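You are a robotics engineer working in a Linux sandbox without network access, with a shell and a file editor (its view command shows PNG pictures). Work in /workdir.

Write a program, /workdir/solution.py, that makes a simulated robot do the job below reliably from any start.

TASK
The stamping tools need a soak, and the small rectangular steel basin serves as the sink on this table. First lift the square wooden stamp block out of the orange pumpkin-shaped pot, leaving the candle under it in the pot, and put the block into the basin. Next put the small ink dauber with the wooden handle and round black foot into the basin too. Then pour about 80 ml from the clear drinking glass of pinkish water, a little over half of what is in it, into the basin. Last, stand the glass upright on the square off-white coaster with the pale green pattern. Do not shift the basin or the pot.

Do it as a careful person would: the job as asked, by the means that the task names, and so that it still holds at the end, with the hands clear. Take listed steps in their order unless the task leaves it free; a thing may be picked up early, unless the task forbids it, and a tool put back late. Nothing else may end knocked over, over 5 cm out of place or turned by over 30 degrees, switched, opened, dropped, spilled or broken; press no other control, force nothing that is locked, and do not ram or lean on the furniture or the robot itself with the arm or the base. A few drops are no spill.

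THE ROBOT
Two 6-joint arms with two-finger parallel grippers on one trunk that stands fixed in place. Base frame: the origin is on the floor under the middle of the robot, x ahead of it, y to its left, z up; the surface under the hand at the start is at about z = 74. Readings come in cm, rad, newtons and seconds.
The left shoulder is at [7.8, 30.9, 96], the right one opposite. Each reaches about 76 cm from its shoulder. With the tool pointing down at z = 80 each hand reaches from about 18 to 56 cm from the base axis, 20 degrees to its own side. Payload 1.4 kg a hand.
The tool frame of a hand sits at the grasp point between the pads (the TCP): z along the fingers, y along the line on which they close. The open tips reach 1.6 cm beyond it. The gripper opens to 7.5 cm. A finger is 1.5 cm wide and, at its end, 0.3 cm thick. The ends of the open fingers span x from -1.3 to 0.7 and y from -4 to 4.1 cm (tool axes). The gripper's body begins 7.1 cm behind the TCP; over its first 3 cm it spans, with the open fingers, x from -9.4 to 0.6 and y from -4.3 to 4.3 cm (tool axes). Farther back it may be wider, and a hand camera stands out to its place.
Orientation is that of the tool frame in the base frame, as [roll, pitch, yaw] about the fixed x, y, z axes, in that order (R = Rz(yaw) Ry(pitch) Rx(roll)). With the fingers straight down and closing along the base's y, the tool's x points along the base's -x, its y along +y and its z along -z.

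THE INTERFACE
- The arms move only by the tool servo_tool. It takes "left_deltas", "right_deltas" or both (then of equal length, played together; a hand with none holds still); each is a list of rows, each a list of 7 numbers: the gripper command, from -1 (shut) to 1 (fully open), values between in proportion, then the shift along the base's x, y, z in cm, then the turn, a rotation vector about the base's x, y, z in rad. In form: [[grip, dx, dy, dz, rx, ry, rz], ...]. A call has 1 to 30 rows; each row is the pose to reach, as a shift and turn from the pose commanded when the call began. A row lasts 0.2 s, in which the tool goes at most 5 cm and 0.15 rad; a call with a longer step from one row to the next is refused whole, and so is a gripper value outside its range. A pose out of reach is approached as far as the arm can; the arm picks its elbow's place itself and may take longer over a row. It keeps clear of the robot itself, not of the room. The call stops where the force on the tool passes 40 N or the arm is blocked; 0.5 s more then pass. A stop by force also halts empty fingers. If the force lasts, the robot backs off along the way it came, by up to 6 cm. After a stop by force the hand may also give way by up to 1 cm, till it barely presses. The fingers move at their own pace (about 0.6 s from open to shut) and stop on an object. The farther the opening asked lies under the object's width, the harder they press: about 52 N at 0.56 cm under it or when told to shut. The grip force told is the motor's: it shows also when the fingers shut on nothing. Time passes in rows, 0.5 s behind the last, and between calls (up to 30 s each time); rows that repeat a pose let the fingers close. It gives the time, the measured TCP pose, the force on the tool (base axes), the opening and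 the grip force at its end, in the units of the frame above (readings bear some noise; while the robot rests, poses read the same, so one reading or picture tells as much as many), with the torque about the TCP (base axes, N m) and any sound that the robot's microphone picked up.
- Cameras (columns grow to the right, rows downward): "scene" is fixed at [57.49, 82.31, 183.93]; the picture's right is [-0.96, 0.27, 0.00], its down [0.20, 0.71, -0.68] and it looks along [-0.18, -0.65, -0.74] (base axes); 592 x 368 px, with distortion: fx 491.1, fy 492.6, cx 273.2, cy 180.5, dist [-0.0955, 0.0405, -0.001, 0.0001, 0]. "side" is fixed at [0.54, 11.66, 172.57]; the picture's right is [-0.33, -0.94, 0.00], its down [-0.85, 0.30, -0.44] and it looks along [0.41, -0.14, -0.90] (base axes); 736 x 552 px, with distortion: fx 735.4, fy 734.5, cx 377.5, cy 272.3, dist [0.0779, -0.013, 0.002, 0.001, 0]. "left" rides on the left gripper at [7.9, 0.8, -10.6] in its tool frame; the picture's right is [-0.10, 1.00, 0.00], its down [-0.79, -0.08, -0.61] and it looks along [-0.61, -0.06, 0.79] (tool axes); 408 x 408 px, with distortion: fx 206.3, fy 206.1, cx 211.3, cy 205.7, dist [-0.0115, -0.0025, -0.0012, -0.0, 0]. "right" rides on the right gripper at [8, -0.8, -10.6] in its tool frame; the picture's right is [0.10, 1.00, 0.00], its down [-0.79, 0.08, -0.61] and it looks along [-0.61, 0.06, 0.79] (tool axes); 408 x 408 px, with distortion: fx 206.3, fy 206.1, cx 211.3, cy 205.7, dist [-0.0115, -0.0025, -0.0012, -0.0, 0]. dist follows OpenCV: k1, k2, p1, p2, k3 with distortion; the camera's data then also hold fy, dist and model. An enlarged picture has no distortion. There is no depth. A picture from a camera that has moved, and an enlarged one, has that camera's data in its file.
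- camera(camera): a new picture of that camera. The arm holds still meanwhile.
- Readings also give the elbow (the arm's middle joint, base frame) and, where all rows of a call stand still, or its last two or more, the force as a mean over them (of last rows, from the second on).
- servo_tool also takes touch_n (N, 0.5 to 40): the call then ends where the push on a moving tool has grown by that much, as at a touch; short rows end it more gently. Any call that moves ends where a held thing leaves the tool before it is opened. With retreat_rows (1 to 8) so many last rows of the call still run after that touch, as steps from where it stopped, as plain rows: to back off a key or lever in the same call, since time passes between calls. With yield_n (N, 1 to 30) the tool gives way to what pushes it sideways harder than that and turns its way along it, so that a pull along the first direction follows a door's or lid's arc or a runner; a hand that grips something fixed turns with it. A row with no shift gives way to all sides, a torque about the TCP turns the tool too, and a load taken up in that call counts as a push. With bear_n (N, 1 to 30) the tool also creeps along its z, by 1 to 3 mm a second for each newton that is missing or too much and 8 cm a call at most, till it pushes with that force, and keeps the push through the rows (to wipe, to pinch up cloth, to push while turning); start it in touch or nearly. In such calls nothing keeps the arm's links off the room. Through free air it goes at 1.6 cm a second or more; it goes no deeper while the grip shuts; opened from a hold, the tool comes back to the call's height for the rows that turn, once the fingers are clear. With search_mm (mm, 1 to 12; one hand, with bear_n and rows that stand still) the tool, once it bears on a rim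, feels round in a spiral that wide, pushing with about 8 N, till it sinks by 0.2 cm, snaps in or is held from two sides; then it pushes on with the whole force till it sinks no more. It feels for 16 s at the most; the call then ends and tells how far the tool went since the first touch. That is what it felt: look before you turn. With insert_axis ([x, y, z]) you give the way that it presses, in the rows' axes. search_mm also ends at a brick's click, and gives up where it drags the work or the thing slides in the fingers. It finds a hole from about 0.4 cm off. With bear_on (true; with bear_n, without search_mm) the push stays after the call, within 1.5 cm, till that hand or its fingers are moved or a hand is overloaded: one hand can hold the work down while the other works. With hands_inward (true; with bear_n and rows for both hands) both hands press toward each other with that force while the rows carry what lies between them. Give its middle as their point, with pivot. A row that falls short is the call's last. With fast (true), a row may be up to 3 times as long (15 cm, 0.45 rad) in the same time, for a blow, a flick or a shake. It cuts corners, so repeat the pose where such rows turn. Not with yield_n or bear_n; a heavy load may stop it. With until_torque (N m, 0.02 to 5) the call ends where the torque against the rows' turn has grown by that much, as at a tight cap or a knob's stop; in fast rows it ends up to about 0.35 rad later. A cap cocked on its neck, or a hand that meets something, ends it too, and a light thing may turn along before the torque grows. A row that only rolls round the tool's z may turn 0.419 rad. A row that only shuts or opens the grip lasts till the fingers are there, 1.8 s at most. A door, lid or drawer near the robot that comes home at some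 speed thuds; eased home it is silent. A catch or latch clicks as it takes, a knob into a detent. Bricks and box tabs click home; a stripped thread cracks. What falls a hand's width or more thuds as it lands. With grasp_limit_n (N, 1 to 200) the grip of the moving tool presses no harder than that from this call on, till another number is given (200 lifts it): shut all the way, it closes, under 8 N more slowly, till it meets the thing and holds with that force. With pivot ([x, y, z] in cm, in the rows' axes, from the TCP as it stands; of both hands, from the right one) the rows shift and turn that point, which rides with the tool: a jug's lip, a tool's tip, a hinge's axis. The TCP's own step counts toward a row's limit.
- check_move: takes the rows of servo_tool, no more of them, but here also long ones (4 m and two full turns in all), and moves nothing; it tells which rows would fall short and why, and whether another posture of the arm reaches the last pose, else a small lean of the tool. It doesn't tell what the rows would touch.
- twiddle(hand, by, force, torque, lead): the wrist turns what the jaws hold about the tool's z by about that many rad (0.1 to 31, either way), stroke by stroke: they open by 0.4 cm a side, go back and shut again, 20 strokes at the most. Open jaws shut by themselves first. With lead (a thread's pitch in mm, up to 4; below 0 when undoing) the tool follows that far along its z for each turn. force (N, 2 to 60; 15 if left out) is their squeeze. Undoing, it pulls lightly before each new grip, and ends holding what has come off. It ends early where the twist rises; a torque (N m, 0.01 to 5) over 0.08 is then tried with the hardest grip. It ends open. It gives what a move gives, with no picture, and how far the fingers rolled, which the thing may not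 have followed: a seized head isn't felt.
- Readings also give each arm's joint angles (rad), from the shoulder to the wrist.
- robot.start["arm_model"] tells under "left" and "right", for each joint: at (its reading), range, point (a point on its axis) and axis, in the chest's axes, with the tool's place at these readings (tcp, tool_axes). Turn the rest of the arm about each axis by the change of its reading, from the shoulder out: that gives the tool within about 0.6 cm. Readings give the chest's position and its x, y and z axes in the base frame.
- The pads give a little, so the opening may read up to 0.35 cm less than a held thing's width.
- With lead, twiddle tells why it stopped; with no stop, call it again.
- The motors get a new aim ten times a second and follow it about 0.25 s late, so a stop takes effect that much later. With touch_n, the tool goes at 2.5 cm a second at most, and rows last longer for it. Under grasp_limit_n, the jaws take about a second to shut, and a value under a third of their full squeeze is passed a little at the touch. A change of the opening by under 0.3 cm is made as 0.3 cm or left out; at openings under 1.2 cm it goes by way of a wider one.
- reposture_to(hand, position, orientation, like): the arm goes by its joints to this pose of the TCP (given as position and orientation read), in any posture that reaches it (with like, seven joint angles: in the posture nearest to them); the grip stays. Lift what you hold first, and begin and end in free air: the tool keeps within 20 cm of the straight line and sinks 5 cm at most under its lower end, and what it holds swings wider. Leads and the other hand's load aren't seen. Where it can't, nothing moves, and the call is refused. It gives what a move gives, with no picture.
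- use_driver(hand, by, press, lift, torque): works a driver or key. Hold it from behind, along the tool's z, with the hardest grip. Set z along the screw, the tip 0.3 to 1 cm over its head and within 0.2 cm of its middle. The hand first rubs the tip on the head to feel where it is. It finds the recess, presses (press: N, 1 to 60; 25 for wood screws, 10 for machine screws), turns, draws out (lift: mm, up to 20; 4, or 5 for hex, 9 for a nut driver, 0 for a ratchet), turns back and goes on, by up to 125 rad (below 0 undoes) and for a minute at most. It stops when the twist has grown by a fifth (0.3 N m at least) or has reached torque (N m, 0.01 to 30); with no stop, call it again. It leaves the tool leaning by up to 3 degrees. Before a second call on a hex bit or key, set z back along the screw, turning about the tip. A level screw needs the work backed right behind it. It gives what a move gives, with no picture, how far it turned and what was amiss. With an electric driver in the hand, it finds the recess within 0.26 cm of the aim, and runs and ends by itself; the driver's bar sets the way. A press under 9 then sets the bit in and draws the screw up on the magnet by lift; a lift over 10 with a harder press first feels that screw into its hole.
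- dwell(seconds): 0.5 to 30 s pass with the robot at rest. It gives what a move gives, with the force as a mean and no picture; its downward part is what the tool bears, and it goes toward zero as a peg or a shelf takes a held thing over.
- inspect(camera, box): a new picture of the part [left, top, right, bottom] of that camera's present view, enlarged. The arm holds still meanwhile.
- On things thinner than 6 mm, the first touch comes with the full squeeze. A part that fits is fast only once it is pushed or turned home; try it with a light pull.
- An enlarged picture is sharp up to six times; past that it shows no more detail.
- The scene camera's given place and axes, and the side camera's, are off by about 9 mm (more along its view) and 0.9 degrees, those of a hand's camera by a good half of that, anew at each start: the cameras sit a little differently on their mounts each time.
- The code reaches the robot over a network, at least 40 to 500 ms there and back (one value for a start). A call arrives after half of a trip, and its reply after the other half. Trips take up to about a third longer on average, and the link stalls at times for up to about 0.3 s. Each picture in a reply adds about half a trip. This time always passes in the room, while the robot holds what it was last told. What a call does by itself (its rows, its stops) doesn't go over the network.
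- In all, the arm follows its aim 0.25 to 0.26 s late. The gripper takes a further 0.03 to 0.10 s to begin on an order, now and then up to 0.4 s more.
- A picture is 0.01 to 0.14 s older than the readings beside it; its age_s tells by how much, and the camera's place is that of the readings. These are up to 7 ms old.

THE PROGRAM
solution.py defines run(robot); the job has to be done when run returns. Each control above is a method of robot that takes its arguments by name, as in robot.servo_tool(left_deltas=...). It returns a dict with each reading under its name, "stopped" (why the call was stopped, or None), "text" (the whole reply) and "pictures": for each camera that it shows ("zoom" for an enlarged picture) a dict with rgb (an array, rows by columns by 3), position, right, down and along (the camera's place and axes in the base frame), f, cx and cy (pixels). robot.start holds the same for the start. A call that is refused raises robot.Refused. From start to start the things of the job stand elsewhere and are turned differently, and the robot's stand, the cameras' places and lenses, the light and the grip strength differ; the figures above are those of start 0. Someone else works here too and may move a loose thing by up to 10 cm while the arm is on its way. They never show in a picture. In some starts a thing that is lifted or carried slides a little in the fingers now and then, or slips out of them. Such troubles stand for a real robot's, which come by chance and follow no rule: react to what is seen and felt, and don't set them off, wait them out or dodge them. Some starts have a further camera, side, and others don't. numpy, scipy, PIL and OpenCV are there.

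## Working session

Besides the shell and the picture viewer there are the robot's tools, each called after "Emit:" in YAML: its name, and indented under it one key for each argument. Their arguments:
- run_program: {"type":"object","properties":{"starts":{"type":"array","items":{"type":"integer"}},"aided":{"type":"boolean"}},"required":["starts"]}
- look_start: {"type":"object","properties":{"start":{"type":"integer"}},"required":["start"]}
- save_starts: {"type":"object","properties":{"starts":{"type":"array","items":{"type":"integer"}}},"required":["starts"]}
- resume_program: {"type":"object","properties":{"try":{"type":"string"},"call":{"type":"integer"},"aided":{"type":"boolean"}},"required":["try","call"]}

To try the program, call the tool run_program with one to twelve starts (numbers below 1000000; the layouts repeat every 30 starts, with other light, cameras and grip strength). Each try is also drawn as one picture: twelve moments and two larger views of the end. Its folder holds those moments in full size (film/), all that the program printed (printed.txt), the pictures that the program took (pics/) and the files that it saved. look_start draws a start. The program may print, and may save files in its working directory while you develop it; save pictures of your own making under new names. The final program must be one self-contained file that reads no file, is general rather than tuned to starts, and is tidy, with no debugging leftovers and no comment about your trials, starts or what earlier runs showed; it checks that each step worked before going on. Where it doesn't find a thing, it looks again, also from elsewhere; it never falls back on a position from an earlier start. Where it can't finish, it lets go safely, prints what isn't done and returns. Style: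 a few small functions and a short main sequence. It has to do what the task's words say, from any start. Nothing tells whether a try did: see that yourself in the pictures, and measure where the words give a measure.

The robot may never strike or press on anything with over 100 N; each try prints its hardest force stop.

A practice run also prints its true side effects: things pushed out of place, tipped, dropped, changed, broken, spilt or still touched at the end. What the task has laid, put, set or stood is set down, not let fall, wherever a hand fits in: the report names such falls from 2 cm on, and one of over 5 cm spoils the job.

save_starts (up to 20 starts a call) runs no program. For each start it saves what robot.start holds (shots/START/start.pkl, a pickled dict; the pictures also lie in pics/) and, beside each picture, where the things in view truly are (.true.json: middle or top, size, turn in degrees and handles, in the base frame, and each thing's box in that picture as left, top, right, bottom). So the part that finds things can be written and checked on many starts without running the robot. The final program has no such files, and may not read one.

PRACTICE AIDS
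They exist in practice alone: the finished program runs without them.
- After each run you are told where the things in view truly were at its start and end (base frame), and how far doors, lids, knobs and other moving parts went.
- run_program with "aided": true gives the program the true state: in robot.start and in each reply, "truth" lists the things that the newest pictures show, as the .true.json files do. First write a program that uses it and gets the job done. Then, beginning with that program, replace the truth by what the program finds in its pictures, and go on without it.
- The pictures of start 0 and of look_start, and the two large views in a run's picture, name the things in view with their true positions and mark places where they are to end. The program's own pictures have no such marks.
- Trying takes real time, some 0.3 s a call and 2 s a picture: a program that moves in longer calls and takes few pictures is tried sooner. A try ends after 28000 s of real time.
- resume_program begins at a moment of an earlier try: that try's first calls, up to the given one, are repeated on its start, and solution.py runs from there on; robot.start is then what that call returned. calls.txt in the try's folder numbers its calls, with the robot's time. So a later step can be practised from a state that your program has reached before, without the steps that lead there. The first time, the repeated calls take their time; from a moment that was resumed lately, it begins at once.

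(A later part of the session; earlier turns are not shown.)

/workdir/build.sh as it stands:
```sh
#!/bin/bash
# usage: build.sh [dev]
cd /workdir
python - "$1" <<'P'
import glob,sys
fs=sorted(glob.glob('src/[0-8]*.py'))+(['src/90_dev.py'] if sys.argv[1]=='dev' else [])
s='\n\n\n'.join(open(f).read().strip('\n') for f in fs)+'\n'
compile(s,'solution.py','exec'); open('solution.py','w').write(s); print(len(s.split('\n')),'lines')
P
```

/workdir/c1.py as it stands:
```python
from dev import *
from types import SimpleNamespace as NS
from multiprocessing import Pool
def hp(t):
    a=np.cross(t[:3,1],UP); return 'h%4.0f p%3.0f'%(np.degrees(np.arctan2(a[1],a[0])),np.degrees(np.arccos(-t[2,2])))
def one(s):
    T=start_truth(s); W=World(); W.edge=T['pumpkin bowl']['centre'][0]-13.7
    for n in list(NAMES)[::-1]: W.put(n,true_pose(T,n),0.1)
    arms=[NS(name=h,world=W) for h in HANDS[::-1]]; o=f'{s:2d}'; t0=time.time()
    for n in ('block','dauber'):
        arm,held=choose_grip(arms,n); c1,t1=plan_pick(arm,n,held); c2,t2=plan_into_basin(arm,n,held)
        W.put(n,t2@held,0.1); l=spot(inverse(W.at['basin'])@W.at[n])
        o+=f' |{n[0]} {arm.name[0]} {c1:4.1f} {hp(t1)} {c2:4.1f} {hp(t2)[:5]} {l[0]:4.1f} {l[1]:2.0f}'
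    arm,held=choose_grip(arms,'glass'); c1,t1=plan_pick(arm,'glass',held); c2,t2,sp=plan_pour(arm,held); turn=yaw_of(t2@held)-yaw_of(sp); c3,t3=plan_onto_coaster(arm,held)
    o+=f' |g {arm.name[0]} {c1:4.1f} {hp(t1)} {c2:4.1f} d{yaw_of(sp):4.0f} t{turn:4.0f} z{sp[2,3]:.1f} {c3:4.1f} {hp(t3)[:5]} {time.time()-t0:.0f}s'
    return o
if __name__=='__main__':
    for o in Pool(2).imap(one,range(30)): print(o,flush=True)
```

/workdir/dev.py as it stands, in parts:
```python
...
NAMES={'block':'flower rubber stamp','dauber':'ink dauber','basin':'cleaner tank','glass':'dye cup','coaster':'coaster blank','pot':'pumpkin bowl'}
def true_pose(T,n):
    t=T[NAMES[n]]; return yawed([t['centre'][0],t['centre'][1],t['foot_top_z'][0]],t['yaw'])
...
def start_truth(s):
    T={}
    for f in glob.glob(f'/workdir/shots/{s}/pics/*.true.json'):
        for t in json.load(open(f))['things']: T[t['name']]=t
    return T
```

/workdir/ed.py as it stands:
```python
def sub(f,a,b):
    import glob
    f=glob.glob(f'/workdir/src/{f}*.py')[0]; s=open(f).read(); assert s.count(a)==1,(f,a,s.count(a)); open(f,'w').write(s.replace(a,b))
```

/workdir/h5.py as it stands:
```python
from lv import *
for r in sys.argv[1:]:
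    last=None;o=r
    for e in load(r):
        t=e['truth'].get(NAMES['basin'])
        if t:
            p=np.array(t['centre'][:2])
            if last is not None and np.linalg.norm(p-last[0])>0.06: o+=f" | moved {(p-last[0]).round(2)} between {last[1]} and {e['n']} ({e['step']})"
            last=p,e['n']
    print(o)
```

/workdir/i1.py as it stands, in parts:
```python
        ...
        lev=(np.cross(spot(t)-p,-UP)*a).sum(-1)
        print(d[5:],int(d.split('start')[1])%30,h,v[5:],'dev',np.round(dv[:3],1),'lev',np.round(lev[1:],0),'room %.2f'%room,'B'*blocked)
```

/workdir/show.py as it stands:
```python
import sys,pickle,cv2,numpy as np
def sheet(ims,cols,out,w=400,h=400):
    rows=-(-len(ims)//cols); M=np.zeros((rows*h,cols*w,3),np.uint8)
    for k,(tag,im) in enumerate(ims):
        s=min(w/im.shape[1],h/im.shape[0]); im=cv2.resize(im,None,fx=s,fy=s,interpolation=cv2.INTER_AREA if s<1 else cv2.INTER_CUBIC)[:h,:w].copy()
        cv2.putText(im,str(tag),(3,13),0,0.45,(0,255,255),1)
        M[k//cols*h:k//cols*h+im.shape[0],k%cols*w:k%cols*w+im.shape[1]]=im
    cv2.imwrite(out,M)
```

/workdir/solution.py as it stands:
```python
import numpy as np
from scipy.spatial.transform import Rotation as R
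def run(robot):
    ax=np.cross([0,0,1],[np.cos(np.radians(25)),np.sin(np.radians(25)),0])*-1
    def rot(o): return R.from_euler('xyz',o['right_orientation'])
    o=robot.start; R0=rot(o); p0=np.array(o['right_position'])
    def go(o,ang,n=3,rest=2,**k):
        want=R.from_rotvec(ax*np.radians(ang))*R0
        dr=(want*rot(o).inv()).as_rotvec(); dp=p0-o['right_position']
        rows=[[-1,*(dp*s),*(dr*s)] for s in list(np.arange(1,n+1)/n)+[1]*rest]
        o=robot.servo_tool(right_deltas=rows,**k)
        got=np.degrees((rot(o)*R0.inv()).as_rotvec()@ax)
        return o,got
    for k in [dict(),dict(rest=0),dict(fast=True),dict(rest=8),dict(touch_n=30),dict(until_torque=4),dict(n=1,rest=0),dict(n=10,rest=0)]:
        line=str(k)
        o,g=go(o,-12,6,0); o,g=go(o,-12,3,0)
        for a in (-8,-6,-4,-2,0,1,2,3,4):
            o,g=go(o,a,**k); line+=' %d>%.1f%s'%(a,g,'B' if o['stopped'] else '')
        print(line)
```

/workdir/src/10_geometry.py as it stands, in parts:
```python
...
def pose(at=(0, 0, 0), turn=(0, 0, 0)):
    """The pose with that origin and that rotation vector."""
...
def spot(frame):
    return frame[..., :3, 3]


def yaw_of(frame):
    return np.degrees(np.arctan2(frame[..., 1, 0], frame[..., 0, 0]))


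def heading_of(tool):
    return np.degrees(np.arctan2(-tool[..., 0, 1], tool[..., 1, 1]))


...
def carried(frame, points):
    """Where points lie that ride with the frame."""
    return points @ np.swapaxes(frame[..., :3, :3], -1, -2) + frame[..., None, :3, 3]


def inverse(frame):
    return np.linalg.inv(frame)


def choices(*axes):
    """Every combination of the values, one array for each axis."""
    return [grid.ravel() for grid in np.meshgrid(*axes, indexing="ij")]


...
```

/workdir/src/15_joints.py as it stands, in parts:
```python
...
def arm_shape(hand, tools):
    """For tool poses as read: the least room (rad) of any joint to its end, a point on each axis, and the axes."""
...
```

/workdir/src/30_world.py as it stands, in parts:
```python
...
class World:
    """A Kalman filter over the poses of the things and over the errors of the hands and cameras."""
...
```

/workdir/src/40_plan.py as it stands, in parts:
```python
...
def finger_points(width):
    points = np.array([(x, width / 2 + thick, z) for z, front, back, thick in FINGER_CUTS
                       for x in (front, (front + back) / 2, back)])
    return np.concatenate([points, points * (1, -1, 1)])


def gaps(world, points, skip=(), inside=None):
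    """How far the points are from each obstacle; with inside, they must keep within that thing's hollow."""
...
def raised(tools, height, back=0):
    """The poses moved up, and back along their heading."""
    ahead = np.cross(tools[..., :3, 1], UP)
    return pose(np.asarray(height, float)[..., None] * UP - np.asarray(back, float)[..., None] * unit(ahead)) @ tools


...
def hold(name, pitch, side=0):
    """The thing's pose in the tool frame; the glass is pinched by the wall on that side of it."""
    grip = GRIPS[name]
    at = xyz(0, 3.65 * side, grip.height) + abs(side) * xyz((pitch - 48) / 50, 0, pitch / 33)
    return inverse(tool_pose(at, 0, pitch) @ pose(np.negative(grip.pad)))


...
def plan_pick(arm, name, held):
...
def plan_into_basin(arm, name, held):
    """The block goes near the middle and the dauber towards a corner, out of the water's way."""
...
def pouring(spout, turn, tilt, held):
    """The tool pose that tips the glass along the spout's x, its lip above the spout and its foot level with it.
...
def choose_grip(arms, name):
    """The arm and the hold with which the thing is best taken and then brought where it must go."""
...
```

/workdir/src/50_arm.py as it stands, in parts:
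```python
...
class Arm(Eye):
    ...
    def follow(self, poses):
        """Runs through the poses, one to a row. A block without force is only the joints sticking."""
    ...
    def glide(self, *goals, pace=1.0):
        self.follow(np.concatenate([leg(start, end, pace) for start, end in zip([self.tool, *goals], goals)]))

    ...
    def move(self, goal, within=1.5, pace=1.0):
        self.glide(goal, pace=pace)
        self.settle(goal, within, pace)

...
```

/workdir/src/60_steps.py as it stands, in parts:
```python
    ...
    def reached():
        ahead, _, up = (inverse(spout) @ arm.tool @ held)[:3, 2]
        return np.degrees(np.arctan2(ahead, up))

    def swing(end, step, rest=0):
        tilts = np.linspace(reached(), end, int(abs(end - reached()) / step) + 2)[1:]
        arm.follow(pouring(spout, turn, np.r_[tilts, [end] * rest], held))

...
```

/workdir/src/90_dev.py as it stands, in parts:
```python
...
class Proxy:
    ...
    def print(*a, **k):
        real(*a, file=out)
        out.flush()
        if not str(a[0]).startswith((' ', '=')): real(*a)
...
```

```bash
cd /workdir && awk '/== close_on block/{p=1} /== pour/{p=0} p' runs/027_start313/log.txt | grep -v -e take -e held -e '^     ' | sed 's/fix\[.*//' | cut -c1-140 | head -70
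```

```text
== close_on block cpu 10
  27 t36 l  2 ( 48.1  20.5  88.3 h  -1 p 32) -> ( 48.1  20.5  88.2 h  -1 p 32) d[ 0.01  0.01 -0.05] w5.80 F[ 1. -0.  2.] 
  28 t37 l  4 ( 47.5  20.3  85.5 h  -1 p 30) -> ( 47.5  20.3  85.6 h  -1 p 30) d[-0.03  0.07  0.13] w5.80 F[-1. -1.  3.] 
  29 t38 l  3 ( 47.5  20.3  83.7 h  -1 p 30) -> ( 47.8  20.2  83.9 h  -1 p 30) d[ 0.24 -0.07  0.15] w5.80 F[-3.  1.  4.] 
  30 t40 l  2 ( 47.8  20.2  83.9 h  -1 p 30) -> ( 47.8  20.2  83.8 h  -1 p 30) d[ 0.02  0.   -0.04] w3.91 F[0. 0. 2.] 
  31 t41 l  2 ( 47.8  20.2  85.6 h  -1 p 30) -> ( 47.0  20.4  84.0 h  -1 p 28) d[-0.74  0.18 -1.6 ] w3.91 F[ 0.  0. -3.] 
  32 t42 l  2 ( 47.8  20.2  85.8 h  -1 p 30) -> ( 48.0  20.1  86.0 h  -1 p 30) d[ 0.25 -0.15  0.13] w3.91 F[ 1.  0. -3.] 
  33 t43 l  2 ( 47.8  20.2  87.8 h  -1 p 30) -> ( 47.7  20.2  87.8 h  -1 p 30) d[-0.04 -0.01  0.06] w3.91 F[-1. -0. -3.] 
  34 t44 l  2 ( 47.8  20.2  89.6 h  -1 p 30) -> ( 47.9  20.2  89.7 h  -1 p 30) d[ 0.07 -0.04  0.04] w3.91 F[-3.  1. -4.] 
== approach basin cpu 10
  35 t48 l 15 ( 47.0   2.7  94.2 h -10 p 30) -> ( 47.0   2.6  95.6 h -10 p 31) d[ 0.07 -0.13  1.41] w3.91 F[-3.  3.  0.] 
Setback: the basin is not where it was
== pick_up block cpu 12
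== approach basin cpu 12
  39 t54 l  8 ( 52.8   4.4  91.6 h -10 p 30) -> ( 52.3   4.6  91.1 h -10 p 30) d[-0.46  0.16 -0.55] w3.91 F[-9.  4. -3.] 
  43 t61 l 20 ( 54.9  -1.8  84.7 h -10 p 30) -> ( 54.9  -1.7  84.2 h -10 p 29) d[-0.02  0.09 -0.47] w3.91 F[-7.  4.  0.] 
verify failed basin
  46 t69 l 24 ( 53.0   4.6  91.7 h -10 p 30) -> ( 53.6   4.2  93.4 h -10 p 32) d[ 0.58 -0.39  1.78] w3.90 F[-11.   6.  -3.] 
  47 t70 l  1 ( 53.0   4.6  91.7 h -10 p 30) -> ( 53.4   4.5  92.1 h -10 p 31) d[ 0.35 -0.11  0.46] w3.90 F[ 6. -4.  2.] 
  51 t77 l 18 ( 54.9  -1.8  84.7 h -10 p 30) -> ( 54.6  -1.1  83.4 h -10 p 27) d[-0.32  0.71 -1.29] w3.90 F[ 0. -1.  2.] 
  52 t78 l  1 ( 54.9  -1.8  84.7 h -10 p 30) -> ( 54.8  -1.8  83.9 h -10 p 29) d[-0.13 -0.04 -0.73] w3.90 F[ 2. -1. -1.] 
== set_down  cpu 18
  55 t81 l  6 ( 54.9  -1.9  80.2 h -10 p 30) -> ( 54.6  -1.7  80.3 h -10 p 30) d[-0.32  0.17  0.11] w3.90 F[-12.   9.   0.] 
  56 t82 l  3 ( 54.9  -1.9  78.5 h -10 p 30) -> ( 55.2  -2.0  78.8 h -10 p 30) d[ 0.28 -0.17  0.34] w3.90 F[ 0. -0.  1.] 
  57 t83 l  1 ( 54.9  -1.9  78.2 h -10 p 30) -> ( 55.2  -2.1  78.1 h -10 p 31) d[ 0.23 -0.18 -0.08] w3.90 F[-3.  2. -0.] 
  58 t84 l  1 ( 54.9  -1.9  77.5 h -10 p 30) -> ( 54.7  -1.9  77.7 h -10 p 29) d[-0.28 -0.04  0.15] w3.90 F[-13.   9.   1.] 
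  59 t85 l  1 ( 54.9  -1.9  77.1 h -10 p 30) -> ( 55.2  -1.9  77.5 h -10 p 30) d[ 0.3  -0.04  0.43] w3.90 F[ 4. -3.  0.] 
  60 t86 l  1 ( 54.9  -1.9  76.9 h -10 p 30) -> ( 55.2  -2.1  77.3 h -10 p 31) d[ 0.24 -0.22  0.36] w3.90 F[-12.   7.   3.] 
  61 t87 l  2 ( 55.2  -2.1  77.3 h -10 p 31) -> ( 55.2  -2.2  77.4 h -10 p 31) d[ 0.06 -0.11  0.09] w4.70 F[-1.  1.  2.] 
  62 t89 l  7 ( 55.2  -2.2  85.4 h -10 p 31) -> ( 53.9  -1.2  82.5 h -10 p 27) d[-1.31  0.98 -2.88] w4.70 F[ 4. -3. -2.] 
  63 t90 l  3 ( 55.2  -2.2  85.4 h -10 p 31) -> ( 55.5  -2.4  85.9 h -10 p 32) d[ 0.26 -0.18  0.55] w4.70 F[ 3. -2. -2.] 
  64 t94 l 14 ( 53.1   1.1  87.8 h -10 p 32) -> ( 53.4   0.7  89.4 h -10 p 34) d[ 0.35 -0.37  1.51] w7.50 F[-10.   6.  -2.] 
  65 t95 l  1 ( 53.1   1.1  87.8 h -10 p 32) -> ( 53.3   0.9  88.3 h -10 p 33) d[ 0.23 -0.2   0.48] w7.50 F[ 5. -4.  2.] 
  66 t97 l  6 ( 49.8  -1.5  92.9 h -10 p 33) -> ( 49.6  -1.4  92.5 h -10 p 33) d[-0.24  0.09 -0.41] w7.50 F[-9.  7. -2.] 
== pick_up dauber cpu 22
  73 t112 l 24 ( 24.0  40.0 104.0 h  10 p 10) -> ( 24.2  40.5 103.7 h   9 p 10) d[ 0.22  0.52 -0.26] w7.50 F[2. 1. 2.] 
== approach dauber cpu 26
  74 t118 r 23 ( 43.4   7.3  89.4 h  80 p 30) -> ( 43.9   7.3  90.2 h  79 p 30) d[ 0.49 -0.03  0.86] w7.50 F[4. 4. 2.] 
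  78 t122 r  8 ( 46.3   6.8  83.9 h  80 p 30) -> ( 45.9   6.8  83.4 h  81 p 30) d[-0.46 -0.05 -0.48] w7.50 F[-6. -6. -0.] 
== close_on dauber cpu 27
  81 t125 r  2 ( 45.9   6.9  83.4 h  80 p 30) -> ( 46.0   6.9  83.4 h  80 p 30) d[ 0.1   0.03 -0.02] w4.80 F[-5. -5. -0.] 
  82 t126 r  2 ( 46.3   6.8  81.7 h  80 p 30) -> ( 46.6   7.2  82.3 h  80 p 31) d[0.24 0.39 0.63] w4.80 F[-1. -0.  2.] 
  83 t127 r  3 ( 46.3   6.8  79.9 h  80 p 30) -> ( 46.4   6.8  79.9 h  80 p 30) d[ 0.13 -0.03  0.05] w4.80 F[2. 0. 2.] 
  84 t128 r  2 ( 46.4   6.8  79.9 h  80 p 30) -> ( 46.4   6.7  79.7 h  80 p 30) d[-0.03 -0.04 -0.2 ] w2.23 F[-0.  0.  3.] 
  85 t129 r  2 ( 46.4   6.7  81.5 h  80 p 30) -> ( 45.9   6.4  79.8 h  80 p 29) d[-0.47 -0.37 -1.67] w2.23 F[-3. -2. -1.] 
  86 t130 r  2 ( 46.4   6.7  81.6 h  80 p 30) -> ( 46.5   6.7  81.7 h  80 p 30) d[ 0.05 -0.03  0.01] w2.23 F[ 4.  4. -2.] 
  87 t131 r  2 ( 46.4   6.7  83.5 h  80 p 30) -> ( 46.4   6.8  83.6 h  80 p 30) d[0.02 0.07 0.1 ] w2.23 F[ 7.  6. -2.] 
== approach basin cpu 27
  88 t138 r 30 ( 53.5  -9.4  92.1 h  21 p 30) -> ( 53.7  -9.4  93.0 h  22 p 31) d[ 0.24 -0.04  0.86] w2.22 F[-10.  -5.  -4.] 
  93 t144 r  8 ( 56.1  -8.2  87.6 h  21 p 30) -> ( 56.0  -8.0  87.9 h  21 p 29) d[-0.14  0.24  0.28] w2.22 F[-4. -1. -0.] 
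== set_down  cpu 30
  96 t148 r  6 ( 56.1  -8.3  83.1 h  21 p 30) -> ( 56.4  -8.2  83.7 h  21 p 31) d[0.27 0.12 0.6 ] w2.22 F[-1.  0.  2.] 
  97 t149 r  3 ( 56.1  -8.3  81.4 h  21 p 30) -> ( 55.9  -8.5  81.2 h  21 p 30) d[-0.27 -0.2  -0.21] w2.22 F[-8. -4.  1.] 
  98 t150 r  1 ( 56.1  -8.3  80.6 h  21 p 30) -> ( 55.9  -8.5  80.6 h  21 p 29) d[-0.19 -0.13  0.02] w2.22 F[-10.  -4.   2.] 
  99 t151 r  1 ( 56.1  -8.3  80.0 h  21 p 30) -> ( 56.2  -8.3  80.6 h  21 p 30) d[0.1  0.07 0.55] w2.22 F[2. 0. 4.] 
  100 t152 r  1 ( 56.1  -8.3  80.0 h  21 p 30) -> ( 56.3  -8.3  80.5 h  21 p 30) d[0.17 0.04 0.51] w2.22 F[-3. -1.  5.] 
  101 t152 r  1 ( 56.1  -8.3  80.0 h  21 p 30) -> ( 56.6  -8.1  80.4 h  21 p 31) d[0.43 0.21 0.49] w2.22 F[2. 1. 8.] 
  102 t154 r  2 ( 56.6  -8.1  80.4 h  21 p 31) -> ( 56.6  -8.1  80.6 h  21 p 31) d[0.   0.   0.15] w3.22 F[-1.  0.  0.] 
  103 t156 r  7 ( 56.6  -8.1  88.6 h  21 p 31) -> ( 55.8  -8.4  85.1 h  21 p 29) d[-0.79 -0.27 -3.48] w3.22 F[ 7.  2. -1.] 
  104 t157 r  3 ( 56.6  -8.1  88.6 h  21 p 31) -> ( 56.7  -8.2  88.7 h  21 p 31) d[ 0.16 -0.1   0.12] w3.22 F[-7. -2. -3.] 
  105 t159 r  6 ( 54.6  -2.6  90.7 h  21 p 31) -> ( 54.5  -2.0  91.9 h  21 p 33) d[-0.1   0.58  1.22] w7.46 F[-9. -5. -2.] 
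  106 t161 r  5 ( 49.9  -7.0  93.9 h  21 p 33) -> ( 50.2  -7.2  93.4 h  21 p 31) d[ 0.22 -0.17 -0.52] w7.46 F[3. 2. 1.] 
```

```bash
cd /workdir && python - <<'E'
from ed import sub
sub('50','''    def grip(self, opening):''','''    def withdraw(self, height):
        """Goes straight up. The shoulder starts alone, for it sticks the longest and would let the hand swing back."""
        start = self.tool
        for _ in range(5):
            if spot(self.tool)[2] < spot(start)[2] + 0.25:
                _, points, axes = arm_shape(self.name, self.read)
                self.glide(pose(points[1], -0.02 * axes[1]) @ pose(-points[1]) @ self.tool)
        self.move(raised(start, height), pace=0.4)

    def grip(self, opening):''')
sub('60','''    arm.move(raised(arm.tool, 5 if name == "glass" else 8), pace=0.4)
''','''    arm.withdraw(5 if name == "glass" else 8)
''')
sub('60','''    arm.move(raised(goal, HOVER), pace=0.4)
''','''    arm.withdraw(HOVER)
''')
sub('60','''    def swing(end, step, rest=0):
        tilts = np.linspace(reached(), end, int(abs(end - reached()) / step) + 2)[1:]
        arm.follow(pouring(spout, turn, np.r_[tilts, [end] * rest], held))
''','''    def swing(end, step, rest=0):
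        """Gives the tilt that it got to; an arm that is told to be blocked has been there, and has sagged since."""
        tilts = np.linspace(reached(), end, int(abs(end - reached()) / step) + 2)[1:]
        arm.follow(pouring(spout, turn, np.r_[tilts, [end] * rest], held))
        return end if arm.reply["stopped"] else reached()
''')
sub('60','''        swing(tilt - 2.5, 1.3)
        for _ in range(8):
            if reached() < tilt - 0.5:
                swing(min(reached() + 2, tilt), 1, 2)
        swing(reached(), 1, 8)
        return reached()
''','''        most = swing(tilt - 2.5, 1.3)
        for _ in range(8):
            if most < tilt - 0.5:
                most = swing(min(most + 2, tilt), 1, 2)
        return max(most, swing(most, 1, 8))
''')
E
./build.sh; cat >> solution.py <<'E'

def run(robot):
    np.set_printoptions(precision=2, suppress=True)
    world=World(); arm=Arm.__new__(Arm); arm.robot,arm.world,arm.name,arm.load,arm.reply,arm.opening=robot,world,'left',None,robot.start,4.7
    old=Arm.follow; t0=arm.tool
    def f(self,poses):
        old(self,poses); print(len(poses), spot(self.tool)-spot(t0), np.round(np.degrees(self.reply['left_joint angles']),1))
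    Arm.follow=f
    arm.withdraw(1.5); arm.glide(raised(t0,3),pace=0.4); arm.glide(raised(t0,8),pace=0.4)
E
```

```text
1382 lines
```

Emit:
resume_program:
  try: "027_start313"
  call: 61

```text
start 313: the program ran to its end; ended at 92 s after 5 calls; force stops 0; side effects: none; picture: runs/030_start313/film.png
truly, at the start (base frame, cm): flower rubber stamp middle [47.0, 20.0, 82.7], turned 0.0 degrees; cleaner tank middle [55.8, -4.8, 77.0], turned 104.0 degrees; ink dauber middle [45.4, 7.5, 77.5], turned -93.0 degrees; dye cup middle [63.9, -31.3, 78.6], turned -62.0 degrees; coaster blank middle [38.2, -22.5, 74.3], turned 42.0 degrees; pumpkin bowl middle [47.0, 20.0, 79.8], turned 0.0 degrees; pillar candle middle [47.0, 20.0, 78.0], turned 0.0 degrees; folder wallet middle [68.8, -1.2, 116.7], turned -90.0 degrees
truly, at the end (base frame, cm): flower rubber stamp middle [53.7, -2.4, 76.2], turned -15.0 degrees; cleaner tank middle [55.4, -4.5, 77.0], turned 103.0 degrees; ink dauber middle [45.4, 7.5, 77.5], turned -93.0 degrees; dye cup middle [63.9, -31.3, 78.6], turned -62.0 degrees; coaster blank middle [38.2, -22.5, 74.3], turned 42.0 degrees; note block middle [72.8, 7.0, 81.1], turned -90.0 degrees; pumpkin bowl middle [47.0, 20.0, 79.8], turned 0.0 degrees; pillar candle middle [47.0, 20.0, 78.0], turned 0.0 degrees; ribbon spool middle [78.0, 6.5, 76.0], turned -90.0 degrees; ribbon box lid middle [85.8, 6.5, 90.1], turned -90.0 degrees; ribbon box middle [85.8, 6.5, 82.2], turned -90.0 degrees; folder wallet middle [68.8, -1.2, 116.7], turned -90.0 degrees; paper pad middle [49.9, -25.4, 61.6], turned -90.0 degrees; right paper tower top drawer middle [50.7, -25.3, 61.2], slid to 0.0 (shut 0.0, open 27.0); ribbon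 spool middle [86.5, 6.5, 75.2], turned -90.0 degrees; paper pad middle [49.9, 18.9, 60.2], turned -90.0 degrees
truly, parts that move: left paper tower top drawer slides from 0 (shut) to 270 (open) mm: 0 at the start, 0 to 0 on the way, 0 at the end; left paper tower fifth drawer slides from 0 (shut) to 270 (open) mm: 0 at the start, 0 to 0 on the way, 0 at the end; right paper tower top drawer slides from 0 (shut) to 270 (open) mm: 0 at the start, 0 to 0 on the way, 0 at the end; right paper tower sixth drawer slides from 0 (shut) to 270 (open) mm: 0 at the start, 0 to 0 on the way, 0 at the end
1 [-0.07  0.08  0.09] [ 34.4  73.5   0.   38.2  44.6 101.   22.8]
1 [-0.2   0.22  0.38] [ 34.3  73.7   0.   37.1  46.3 101.   22.7]
1 [-0.16  0.19  1.06] [ 34.3  73.    0.   36.9  46.9 100.9  22.7]
2 [0.1  0.01 3.12] [ 34.3  72.1   0.   34.2  49.7 100.9  23.1]
5 [ 0.23 -0.11  7.97] [ 34.3  75.7   0.   16.1  63.7 100.9  23.1]
```

```bash
cd /workdir && cat > solution.py <<'E'
def run(robot):
    pass
E
python lv.py v/a.png 027_313:54,68 2>&1 | tail -3; grep -E '^     (4[89]|5[0-4]) ' runs/027_start313/log.txt | cut -c1-130
```

```text
     49 held block ( 53.7   4.5  89.7 y-100 t  1) true( 52.3   4.0  89.6 y -10 t  0)
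     49 l   basin   0.63 ( 56.7  -4.3  74.2 y 104 t  0) true( 55.8  -4.8  74.0 y 104 t  0)
     49 l   basin   0.64 ( 56.7  -4.3  74.2 y 104 t  0) true( 55.8  -4.8  74.0 y 104 t  0)
     50 l Z basin   0.77 ( 57.0  -4.4  74.1 y 104 t  0) true( 55.8  -4.8  74.0 y 104 t  0)
     54 held block ( 55.8  -2.3  83.0 y-100 t  2) true( 54.1  -2.3  83.0 y  -9 t  2)
     54 l   basin   0.75 ( 57.2  -4.8  74.0 y 103 t  0) true( 55.8  -4.8  74.0 y 104 t  0)
```

Emit:
resume_program:
  try: "027_start313"
  call: 61

```text
start 313: the program ran to its end; ended at 87 s after 0 calls; force stops 0; side effects: sonic tank is still touched; picture: runs/031_start313/film.png
truly, at the start (base frame, cm): flower rubber stamp middle [47.0, 20.0, 82.7], turned 0.0 degrees; cleaner tank middle [55.8, -4.8, 77.0], turned 104.0 degrees; ink dauber middle [45.4, 7.5, 77.5], turned -93.0 degrees; dye cup middle [63.9, -31.3, 78.6], turned -62.0 degrees; coaster blank middle [38.2, -22.5, 74.3], turned 42.0 degrees; pumpkin bowl middle [47.0, 20.0, 79.8], turned 0.0 degrees; pillar candle middle [47.0, 20.0, 78.0], turned 0.0 degrees; folder wallet middle [68.8, -1.2, 116.7], turned -90.0 degrees
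truly, at the end (base frame, cm): flower rubber stamp middle [53.7, -2.4, 76.2], turned -15.0 degrees; cleaner tank middle [55.4, -4.5, 77.0], turned 103.0 degrees; ink dauber middle [45.4, 7.5, 77.5], turned -93.0 degrees; dye cup middle [63.9, -31.3, 78.6], turned -62.0 degrees; coaster blank middle [38.2, -22.5, 74.3], turned 42.0 degrees; note block middle [72.8, 7.0, 81.1], turned -90.0 degrees; pillar candle middle [47.0, 20.0, 78.0], turned 0.0 degrees; pumpkin bowl middle [47.0, 20.0, 79.8], turned 0.0 degrees; ribbon spool middle [78.0, 6.5, 76.0], turned -90.0 degrees; paper pad middle [49.9, 18.9, 60.2], turned -90.0 degrees; left paper tower top drawer middle [50.8, 19.3, 60.2], slid to 0.0 (shut 0.0, open 27.0); paper pad middle [49.9, -25.4, 61.6], turned -90.0 degrees; right paper tower top drawer middle [50.7, -25.3, 61.2], slid to 0.0 (shut 0.0, open 27.0); ribbon box middle [85.8, 6.5, 82.2], turned -90.0 degrees; paper pad middle [49.9, -25.2, 52.9], turned -90.0 degrees; ribbon spool middle [86.5, 6.5, 75.2], turned -90.0 degrees
truly, parts that move: left paper tower top drawer slides from 0 (shut) to 270 (open) mm: 0 at the start, 0 to 0 on the way, 0 at the end; right paper tower top drawer slides from 0 (shut) to 270 (open) mm: 0 at the start, 0 to 0 on the way, 0 at the end
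```

```bash
cd /workdir && python h5.py $(ls runs | grep -E '^0(19|2[0-3]|27)_' | sed 's/start//') 2>&1 | cut -c1-160 | awk '/moved/{print} !/moved/{n++} END{print n, "unmoved"}'; ./build.sh >/dev/null; python c1.py 2>&1 | cut -c1-150
```

```text
12 unmoved
 0 |b l  0.4 h   0 p 20  1.0 h -20 -1.5 -1 |d r  0.0 h  40 p 20  1.0 h  50  3.6  1 |g r  0.4 h  80 p 20  1.8 d-130 t 129 z83.0  0.0 h  20 12s
 1 |b l  0.3 h   0 p 15  0.9 h   0 -3.0  0 |d r  0.3 h  60 p 35  0.8 h  20  2.7  1 |g r  0.0 h -10 p 30  2.5 d 150 t-144 z83.0  0.0 h  10 12s
 2 |b l  1.5 h   0 p 40  0.7 h -10 -1.5  1 |d r  0.0 h  40 p 35  1.1 h  10  3.6 -1 |g r  0.3 h  10 p 60  1.6 d -68 t  94 z83.0  0.0 h  20 11s
 3 |b l  0.5 h   0 p 25  0.4 h -20 -1.5  0 |d r  0.0 h  30 p 20  1.0 h  50  3.6 -1 |g r  0.4 h  70 p 20  1.7 d -90 t 117 z83.0  0.1 h   0 12s
 4 |b l  1.5 h   0 p 40  1.0 h -20  1.5  1 |d r  0.0 h  40 p 40  1.3 h  20 -3.6 -1 |g r  0.4 h  80 p 45  3.3 d-108 t 125 z83.0  0.1 h -20 17s
 5 |b l  0.8 h   0 p 30  1.4 h  10 -3.0  0 |d r  0.2 h  60 p 30  1.0 h  20  1.8  1 |g r  0.0 h   0 p 45  3.8 d 160 t-113 z83.0  0.2 h  60 15s
 6 |b r  1.7 h  90 p 40  4.4 h  20 -1.5  0 |d r  0.0 h  30 p 45  1.3 h  10  3.6 -1 |g r  0.0 h  10 p 45  4.1 d -85 t 101 z83.0  0.1 h -10 18s
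 7 |b r  1.7 h  90 p 40  0.9 h  10  1.5 -1 |d r  0.0 h  20 p 35  0.9 h  20 -3.6  1 |g r  0.4 h -80 p 40  2.2 d 135 t-123 z83.0  0.1 h  10 14s
 8 |b r  1.7 h  90 p 40  6.8 h  80  0.0  1 |d r  0.0 h  20 p 40  2.1 h  10 -4.5 -2 |g r  0.0 h   0 p 50  2.4 d -97 t 103 z83.0  0.2 h -60 17s
 9 |b l  1.0 h   0 p 35  0.4 h -20  0.0 -1 |d r  0.0 h  30 p 25  1.8 h -20 -4.5  2 |g r  0.4 h  80 p 35  1.4 d -92 t 110 z83.0  0.1 h -10 14s
10 |b l  0.4 h   0 p 20  0.5 h -60  1.5  0 |d r  0.1 h  70 p 25  0.9 h  30 -3.6 -1 |g r  0.4 h -70 p 20  2.3 d 175 t-153 z83.0  0.0 h -10 12s
11 |b l  0.2 h   0 p 10  0.5 h   0  3.0  0 |d l  0.0 h -50 p 30  0.8 h -20 -2.7  1 |g r  2.6 h -50 p 45  3.6 d 168 t-113 z83.0  0.0 h  20 14s
12 |b l  0.2 h   0 p 10  0.5 h   0  0.0 -0 |d l  0.0 h -50 p 20  1.7 h  10  4.5 -2 |g r  0.8 h -60 p 30  2.5 d 175 t-144 z83.0  0.0 h   0 15s
13 |b l  1.0 h   0 p 35  2.5 h -10  1.5 -1 |d r  0.3 h  80 p 30  0.8 h  10 -3.6  1 |g r  1.0 h  60 p 45  1.7 d -66 t  89 z83.0  0.1 h -10 13s
14 |b l  0.3 h   0 p 15  1.1 h -20 -3.0  0 |d l  0.0 h -50 p 35  1.1 h -20  1.8 -1 |g r  0.0 h  10 p 45  4.5 d 158 t-125 z83.0  0.2 h  50 21s
15 |b l  1.0 h   0 p 35  1.3 h -80 -1.5 -1 |d r  0.0 h  40 p 45  2.1 h  20  2.7  2 |g r  0.0 h   0 p 65 10.7 d 162 t-107 z81.5  0.1 h  20 19s
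16 |b l  0.2 h   0 p 10  0.5 h   0  1.5 -0 |d l  0.0 h -40 p 30  0.9 h -10 -3.6  1 |g r  0.4 h -70 p 40  2.9 d 177 t-123 z83.0  0.1 h  20 16s
17 |b l  1.1 h   0 p 35  3.0 h -60  1.5  1 |d r  0.0 h  30 p 40  1.6 h   0 -2.7 -1 |g r  0.0 h   0 p 55  2.5 d 151 t-104 z83.0  0.3 h  40 19s
18 |b l  0.4 h   0 p 20  1.6 h -20  3.0  0 |d l  0.0 h -20 p 35  0.9 h -30 -2.7  1 |g r  0.0 h   0 p 40  3.0 d 158 t-123 z83.0  0.1 h  10 16s
19 |b r  7.7 h  90 p 45  4.9 h   0 -1.5 -1 |d r  0.0 h  40 p 45  1.2 h  20  3.6  1 |g r  0.0 h  20 p 50  3.8 d -92 t 115 z83.0  0.1 h -30 17s
20 |b l  0.5 h   0 p 25  0.9 h  10  1.5  0 |d l  0.0 h -50 p 30  1.2 h -10 -3.6  1 |g r  0.4 h  90 p 40  1.9 d -75 t 111 z83.0  0.1 h  20 14s
21 |b l  1.0 h   0 p 35  2.7 h  10  1.5  0 |d r  0.1 h  70 p 40  1.4 h  10 -3.6  1 |g r  0.1 h  20 p 50  2.3 d -74 t 103 z83.0  0.1 h   0 15s
22 |b l  1.5 h   0 p 40  7.6 h  10  0.0  0 |d l  0.0 h -40 p 45  2.1 h   0 -4.5 -2 |g r  0.0 h  20 p 50  4.0 d-100 t 115 z83.0  0.1 h -10 19s
23 |b l  0.4 h   0 p 20  0.2 h -70  1.5  0 |d r  0.0 h  30 p 20  0.9 h  30 -3.6 -1 |g r  0.4 h -70 p 20  1.8 d 178 t -81 z83.0  0.0 h  10 11s
24 |b l  1.1 h   0 p 35  1.8 h -20 -1.5 -0 |d r  0.0 h  40 p 45  1.2 h  20  3.6 -1 |g r  0.9 h -50 p 60  3.9 d 153 t-106 z83.0  0.0 h  10 11s
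25 |b l  0.5 h   0 p 25  1.1 h   0 -0.0  0 |d l  0.0 h -40 p 25  1.6 h -10 -4.5 -2 |g r  0.7 h  80 p 35  1.8 d-123 t 122 z83.0  0.0 h  40 12s
26 |b l  1.5 h   0 p 40  6.4 h   0  1.5 -1 |d r  0.0 h  40 p 40  1.3 h  20 -3.6  1 |g r  0.0 h -10 p 60  2.7 d 154 t-106 z83.0  0.2 h  50 13s
27 |b l  0.3 h   0 p 20  0.9 h -10  3.0  0 |d l  0.4 h   0 p 30  1.1 h -20 -1.8 -1 |g r  0.0 h   0 p 30  2.0 d 150 t-132 z83.0  0.0 h  20 12s
28 |b l  1.5 h   0 p 40  0.6 h -10 -1.5 -1 |d l  0.0 h -40 p 35  1.4 h -10  3.6  2 |g r  0.5 h  80 p 45  2.1 d-101 t 113 z83.0  0.1 h -20 12s
29 |b l  0.5 h   0 p 25  0.7 h -40  1.5  0 |d l  0.0 h -50 p 35  1.0 h -20 -3.6 -1 |g r  0.6 h  20 p 55  5.0 d-114 t 116 z83.0  0.1 h -10 11s
```

```bash
cd /workdir && for r in $(ls runs | grep -E '^0(1[5-9]|2[0-3]|27)_' | sed 's/start//'); do python h5.py $r 2>/dev/null; done | cut -c1-160 | awk '/moved/{print} !/moved/{n++} END{print n, "unmoved"}'
cat > i2.py <<'E'
from dev import *
from types import SimpleNamespace as NS
from multiprocessing import Pool
def one(s):
    T=start_truth(s); W=World(); W.edge=T['pumpkin bowl']['centre'][0]-13.7
    for n in list(NAMES)[::-1]: W.put(n,true_pose(T,n),0.1)
    arms=[NS(name=h,world=W) for h in HANDS[::-1]]; o=f'{s:2d}'
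    for n in ('block','dauber'):
        arm,held=choose_grip(arms,n); c1,t1=plan_pick(arm,n,held); c2,t2=plan_into_basin(arm,n,held)
        f=gaps(W,carried(t2,finger_points(GRIPS[n].release)),[n],'basin')[-2:].min()
        l=gaps(W,carried(t2@held,HULLS[n]),[n],'basin')[-2:].min()
        room=min(arm_shape(arm.name,raised(t2,u))[0] for u in (0,7))
        W.put(n,t2@held,0.1)
        o+=f' |{n[0]} {arm.name[0]} p{np.degrees(np.arccos(-t2[2,2])):.0f} {c2:4.1f} fing {f:.1f} load {l:.1f} room {room:.2f}'
    return o
if __name__=='__main__':
    for o in Pool(2).imap(one,[int(a) for a in sys.argv[1:]] or range(30)): print(o,flush=True)
E
python i2.py 5 6 8 13 15 17 18 19 21 22 24 26
```

```text
015_22 | moved [0.  0.1] between 72 and 84 (set_down )
018_35 | moved [0.  6.6] between 60 and 74 (close_on dauber) | moved [ 0.  -0.8] between 126 and 141 (water_held )
020_42 | moved [0.  0.1] between 64 and 75 (set_down )
020_43 | moved [-0.3 -0.3] between 37 and 49 (set_down )
020_47 | moved [-0.2  0. ] between 32 and 44 (set_down )
023_52 | moved [-0.1  0. ] between 45 and 60 (set_down )
023_54 | moved [0.  0.2] between 52 and 63 (set_down )
027_313 | moved [-0.6  0.3] between 54 and 68 (set_down )
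027_317 | moved [-0.1  0. ] between 39 and 50 (set_down )
33 unmoved
 5 |b l p30  1.4 fing 0.6 load 1.9 room 0.16 |d r p30  1.0 fing 1.5 load 1.7 room 0.57
 6 |b r p40  4.4 fing 0.1 load 2.2 room 0.83 |d r p45  1.3 fing 0.9 load 1.7 room 0.98
 8 |b r p40  6.8 fing 0.4 load 1.0 room 0.07 |d r p40  2.1 fing 0.5 load 0.7 room 0.59
13 |b l p35  2.5 fing 0.5 load 0.8 room 0.11 |d r p30  0.8 fing 1.5 load 1.6 room 0.41
15 |b l p35  1.3 fing 1.3 load 1.3 room 0.12 |d r p45  2.1 fing 0.7 load 0.7 room 0.46
17 |b l p35  3.0 fing 0.3 load 0.7 room 0.13 |d r p40  1.6 fing 1.2 load 1.7 room 0.82
18 |b l p20  1.6 fing 0.6 load 1.8 room 0.15 |d l p35  0.9 fing 1.5 load 1.7 room 0.17
19 |b r p45  4.9 fing 0.7 load 1.3 room 0.26 |d r p45  1.2 fing 0.9 load 1.6 room 0.25
21 |b l p35  2.7 fing 0.5 load 2.2 room 0.12 |d r p40  1.4 fing 1.2 load 1.6 room 0.61
22 |b l p40  7.6 fing 0.1 load 2.1 room 0.17 |d l p45  2.1 fing 0.5 load 0.7 room 0.70
24 |b l p35  1.8 fing 0.5 load 2.3 room 0.12 |d r p45  1.2 fing 0.8 load 1.6 room 0.48
26 |b l p40  6.4 fing 0.1 load 0.7 room 0.11 |d r p40  1.3 fing 0.9 load 1.7 room 0.48
```

```bash
cd /workdir && python - <<'E'
from ed import sub
sub('40','''# How high above the table each thing comes to rest in the end; the block floats.
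RESTS = {"block": 0.8,''','''# How high above the table each thing is let go in the end; the block floats, so it need only dip into the water.
RESTS = {"block": 1.7,''')
sub('40','''    u, v, heading = choices(np.arange(-4.5, 4.6, 1.5 if name == "block" else 0.9), np.arange(-2, 2.1, 1), HEADINGS)
''','''    u, v, heading = choices(np.arange(-4.5, 4.6, 0.9), np.arange(-2.1, 2.2, 0.7), HEADINGS)
''')
E
./build.sh; time python i2.py 5 6 8 13 15 17 18 19 21 22 24 26
```

```text
1382 lines
 5 |b l p30  0.9 fing 0.9 load 2.2 room 0.13 |d r p30  1.0 fing 1.1 load 1.3 room 0.46
 6 |b r p40  2.0 fing 0.4 load 2.2 room 0.82 |d r p45  1.0 fing 0.9 load 1.4 room 0.97
 8 |b r p40  3.4 fing 0.3 load 1.8 room 0.15 |d l p40  1.5 fing 0.8 load 1.3 room 0.17
13 |b l p35  1.5 fing 0.6 load 0.9 room 0.18 |d r p30  0.7 fing 1.2 load 1.3 room 0.46
15 |b l p30  2.0 fing 0.7 load 1.2 room 0.16 |d r p40  1.2 fing 1.0 load 1.3 room 0.32
17 |b l p35  1.5 fing 0.6 load 1.9 room 0.12 |d r p35  1.8 fing 1.2 load 1.3 room 0.69
18 |b l p20  0.6 fing 1.0 load 1.2 room 0.18 |d l p35  0.8 fing 1.3 load 1.3 room 0.24
19 |b r p45  2.0 fing 0.4 load 2.3 room 0.33 |d r p45  1.1 fing 0.9 load 1.3 room 0.23
21 |b l p40  1.3 fing 1.0 load 1.5 room 0.23 |d r p40  1.0 fing 1.2 load 1.3 room 0.64
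22 |b l p45  7.8 fing -0.1 load 1.0 room 0.37 |d r p45  1.2 fing 0.8 load 1.3 room 0.20
24 |b l p35  1.1 fing 0.6 load 2.1 room 0.20 |d r p40  1.3 fing 1.1 load 2.0 room 0.34
26 |b l p40  3.9 fing 0.3 load 1.0 room 0.11 |d r p45  0.8 fing 1.4 load 1.3 room 0.50
real	1m4.296s
user	1m49.795s
sys	0m9.779s
```

```bash
cd /workdir && cat > i3.py <<'E'
from dev import *
from types import SimpleNamespace as NS
np.set_printoptions(precision=1,suppress=True,linewidth=200)
for s in map(int,sys.argv[1:]):
    T=start_truth(s); W=World(); W.edge=T['pumpkin bowl']['centre'][0]-13.7
    for n in list(NAMES)[::-1]: W.put(n,true_pose(T,n),0.1)
    arms=[NS(name=h,world=W) for h in HANDS[::-1]]
    n='block'; print(s,'edge',W.edge,'basin',spot(W.at['basin']),yaw_of(W.at['basin']))
    for arm in arms:
      for p in (25,30,35,40,45,50):
        held=hold(n,p); c1,t1=plan_pick(arm,n,held)
        if c1>60: continue
        c2,t2=plan_into_basin(arm,n,held)
        g=gaps(W,carried(t2,finger_points(GRIPS[n].release)),[n],'basin')[-2:]; k=np.unravel_index(g.argmin(),g.shape)[1]
        l=spot(inverse(W.at['basin'])@t2@held)
        print(' ',arm.name[0],p,'pick %.1f place %.1f'%(c1,c2),'h%.0f'%heading_of(t2),l[:2],'fing %.1f'%g.min(),finger_points(4.7)[k],'room %.2f'%min(arm_shape(arm.name,raised(t2,u))[0] for u in (0,7)))
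E
python i3.py 22 6 26
```

```text
22 edge 28.3 basin [59.2  2.6 74. ] -89.99999999999999
  r 40 pick 36.7 place 20.1 h-0 [-0.9 -1.4] fing 0.1 [ 0.9 -3.8 -3. ] room 0.05
  r 45 pick 5.7 place 6.6 h-0 [-0.9  0. ] fing 0.6 [ 1.  -4.2 -4. ] room 0.11
  r 50 pick 12.3 place 2.8 h-0 [-0.9  1.4] fing 1.0 [ 1.  -4.5 -5. ] room 0.16
  l 25 pick 0.5 place 28.2 h10 [-3.6 -2.1] fing -0.1 [ 0.8  3.4 -2. ] room 0.02
  l 30 pick 0.7 place 20.6 h20 [-3.6 -1.4] fing 0.1 [ 0.8  3.4 -2. ] room 0.03
  l 35 pick 1.0 place 16.3 h20 [-1.8 -1.4] fing -0.2 [ 0.9  3.8 -3. ] room 0.07
  l 40 pick 1.5 place 12.2 h-80 [-2.7 -0.7] fing -0.2 [ 0.9 -3.8 -3. ] room 0.04
  l 45 pick 4.2 place 7.8 h-0 [ 2.7 -1.4] fing -0.1 [ 1.   4.2 -4. ] room 0.37
  l 50 pick 12.3 place 2.9 h-0 [1.8 0.7] fing 0.3 [ 1.  -4.5 -5. ] room 0.42
6 edge 28.3 basin [56.4 -9.2 74. ] -65.0
  r 30 pick 39.1 place 3.4 h-30 [-1.8  0.7] fing 0.5 [-3.4  3.  -1. ] room 0.08
  r 35 pick 2.8 place 2.2 h-30 [-1.8  0.7] fing 0.6 [ 1.   4.2 -4. ] room 0.18
  r 40 pick 1.7 place 2.0 h20 [-1.8 -0. ] fing 0.4 [ 1.  -4.2 -4. ] room 0.82
  r 45 pick 4.3 place 1.1 h30 [-2.7  0.7] fing 0.6 [ 1.   4.5 -5. ] room 0.93
  r 50 pick 12.3 place 1.4 h20 [-0.   1.4] fing 0.6 [ 1.  -4.5 -5. ] room 0.99
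  l 25 pick 0.5 place 116.1 h-20 [-4.5 -2.1] fing -0.6 [ 0.7 -3.  -1. ] room -0.10
  l 30 pick 0.8 place 39.6 h-20 [-3.6 -0.7] fing -0.3 [ 0.8  3.4 -2. ] room -0.04
  l 35 pick 1.1 place 10.5 h-30 [-2.7 -0.7] fing -0.2 [ 0.9 -3.8 -3. ] room 0.10
  l 40 pick 1.5 place 3.7 h-20 [-1.8  0.7] fing 0.3 [ 1.   4.2 -4. ] room 0.11
  l 45 pick 4.2 place 5.0 h-30 [-0.9  1.4] fing 0.4 [ 1.  -4.2 -4. ] room 0.23
  l 50 pick 12.2 place 4.2 h-50 [-0.9  0.7] fing 0.2 [ 1.  -4.5 -5. ] room 0.39
26 edge 33.3 basin [57.2 -6.1 74. ] 154.0
  r 45 pick 7.7 place 1.1 h60 [ 0.9 -1.4] fing 1.0 [ 1.  -4.5 -5. ] room 0.57
  r 50 pick 13.1 place 1.3 h60 [ 1.8 -1.4] fing 0.7 [ 1.   4.5 -5. ] room 0.76
  l 25 pick 0.5 place 12.5 h-30 [ 4.5 -0.7] fing 0.3 [ 0.9  3.8 -3. ] room -0.01
  l 30 pick 0.7 place 8.6 h-30 [ 4.5 -0.7] fing 0.1 [ 0.9  3.8 -3. ] room 0.17
  l 35 pick 1.1 place 6.4 h-40 [1.8 0. ] fing 0.4 [ 0.9  3.8 -3. ] room 0.12
  l 40 pick 1.5 place 3.9 h-0 [ 1.8 -0.7] fing 0.3 [ 1.   4.2 -4. ] room 0.11
  l 45 pick 4.2 place 3.1 h-40 [-2.7  0.7] fing 0.4 [ 1.   4.2 -4. ] room 0.09
  l 50 pick 12.2 place 6.2 h-40 [-2.7  0.7] fing 0.2 [ 1.   4.5 -5. ] room 0.25
```

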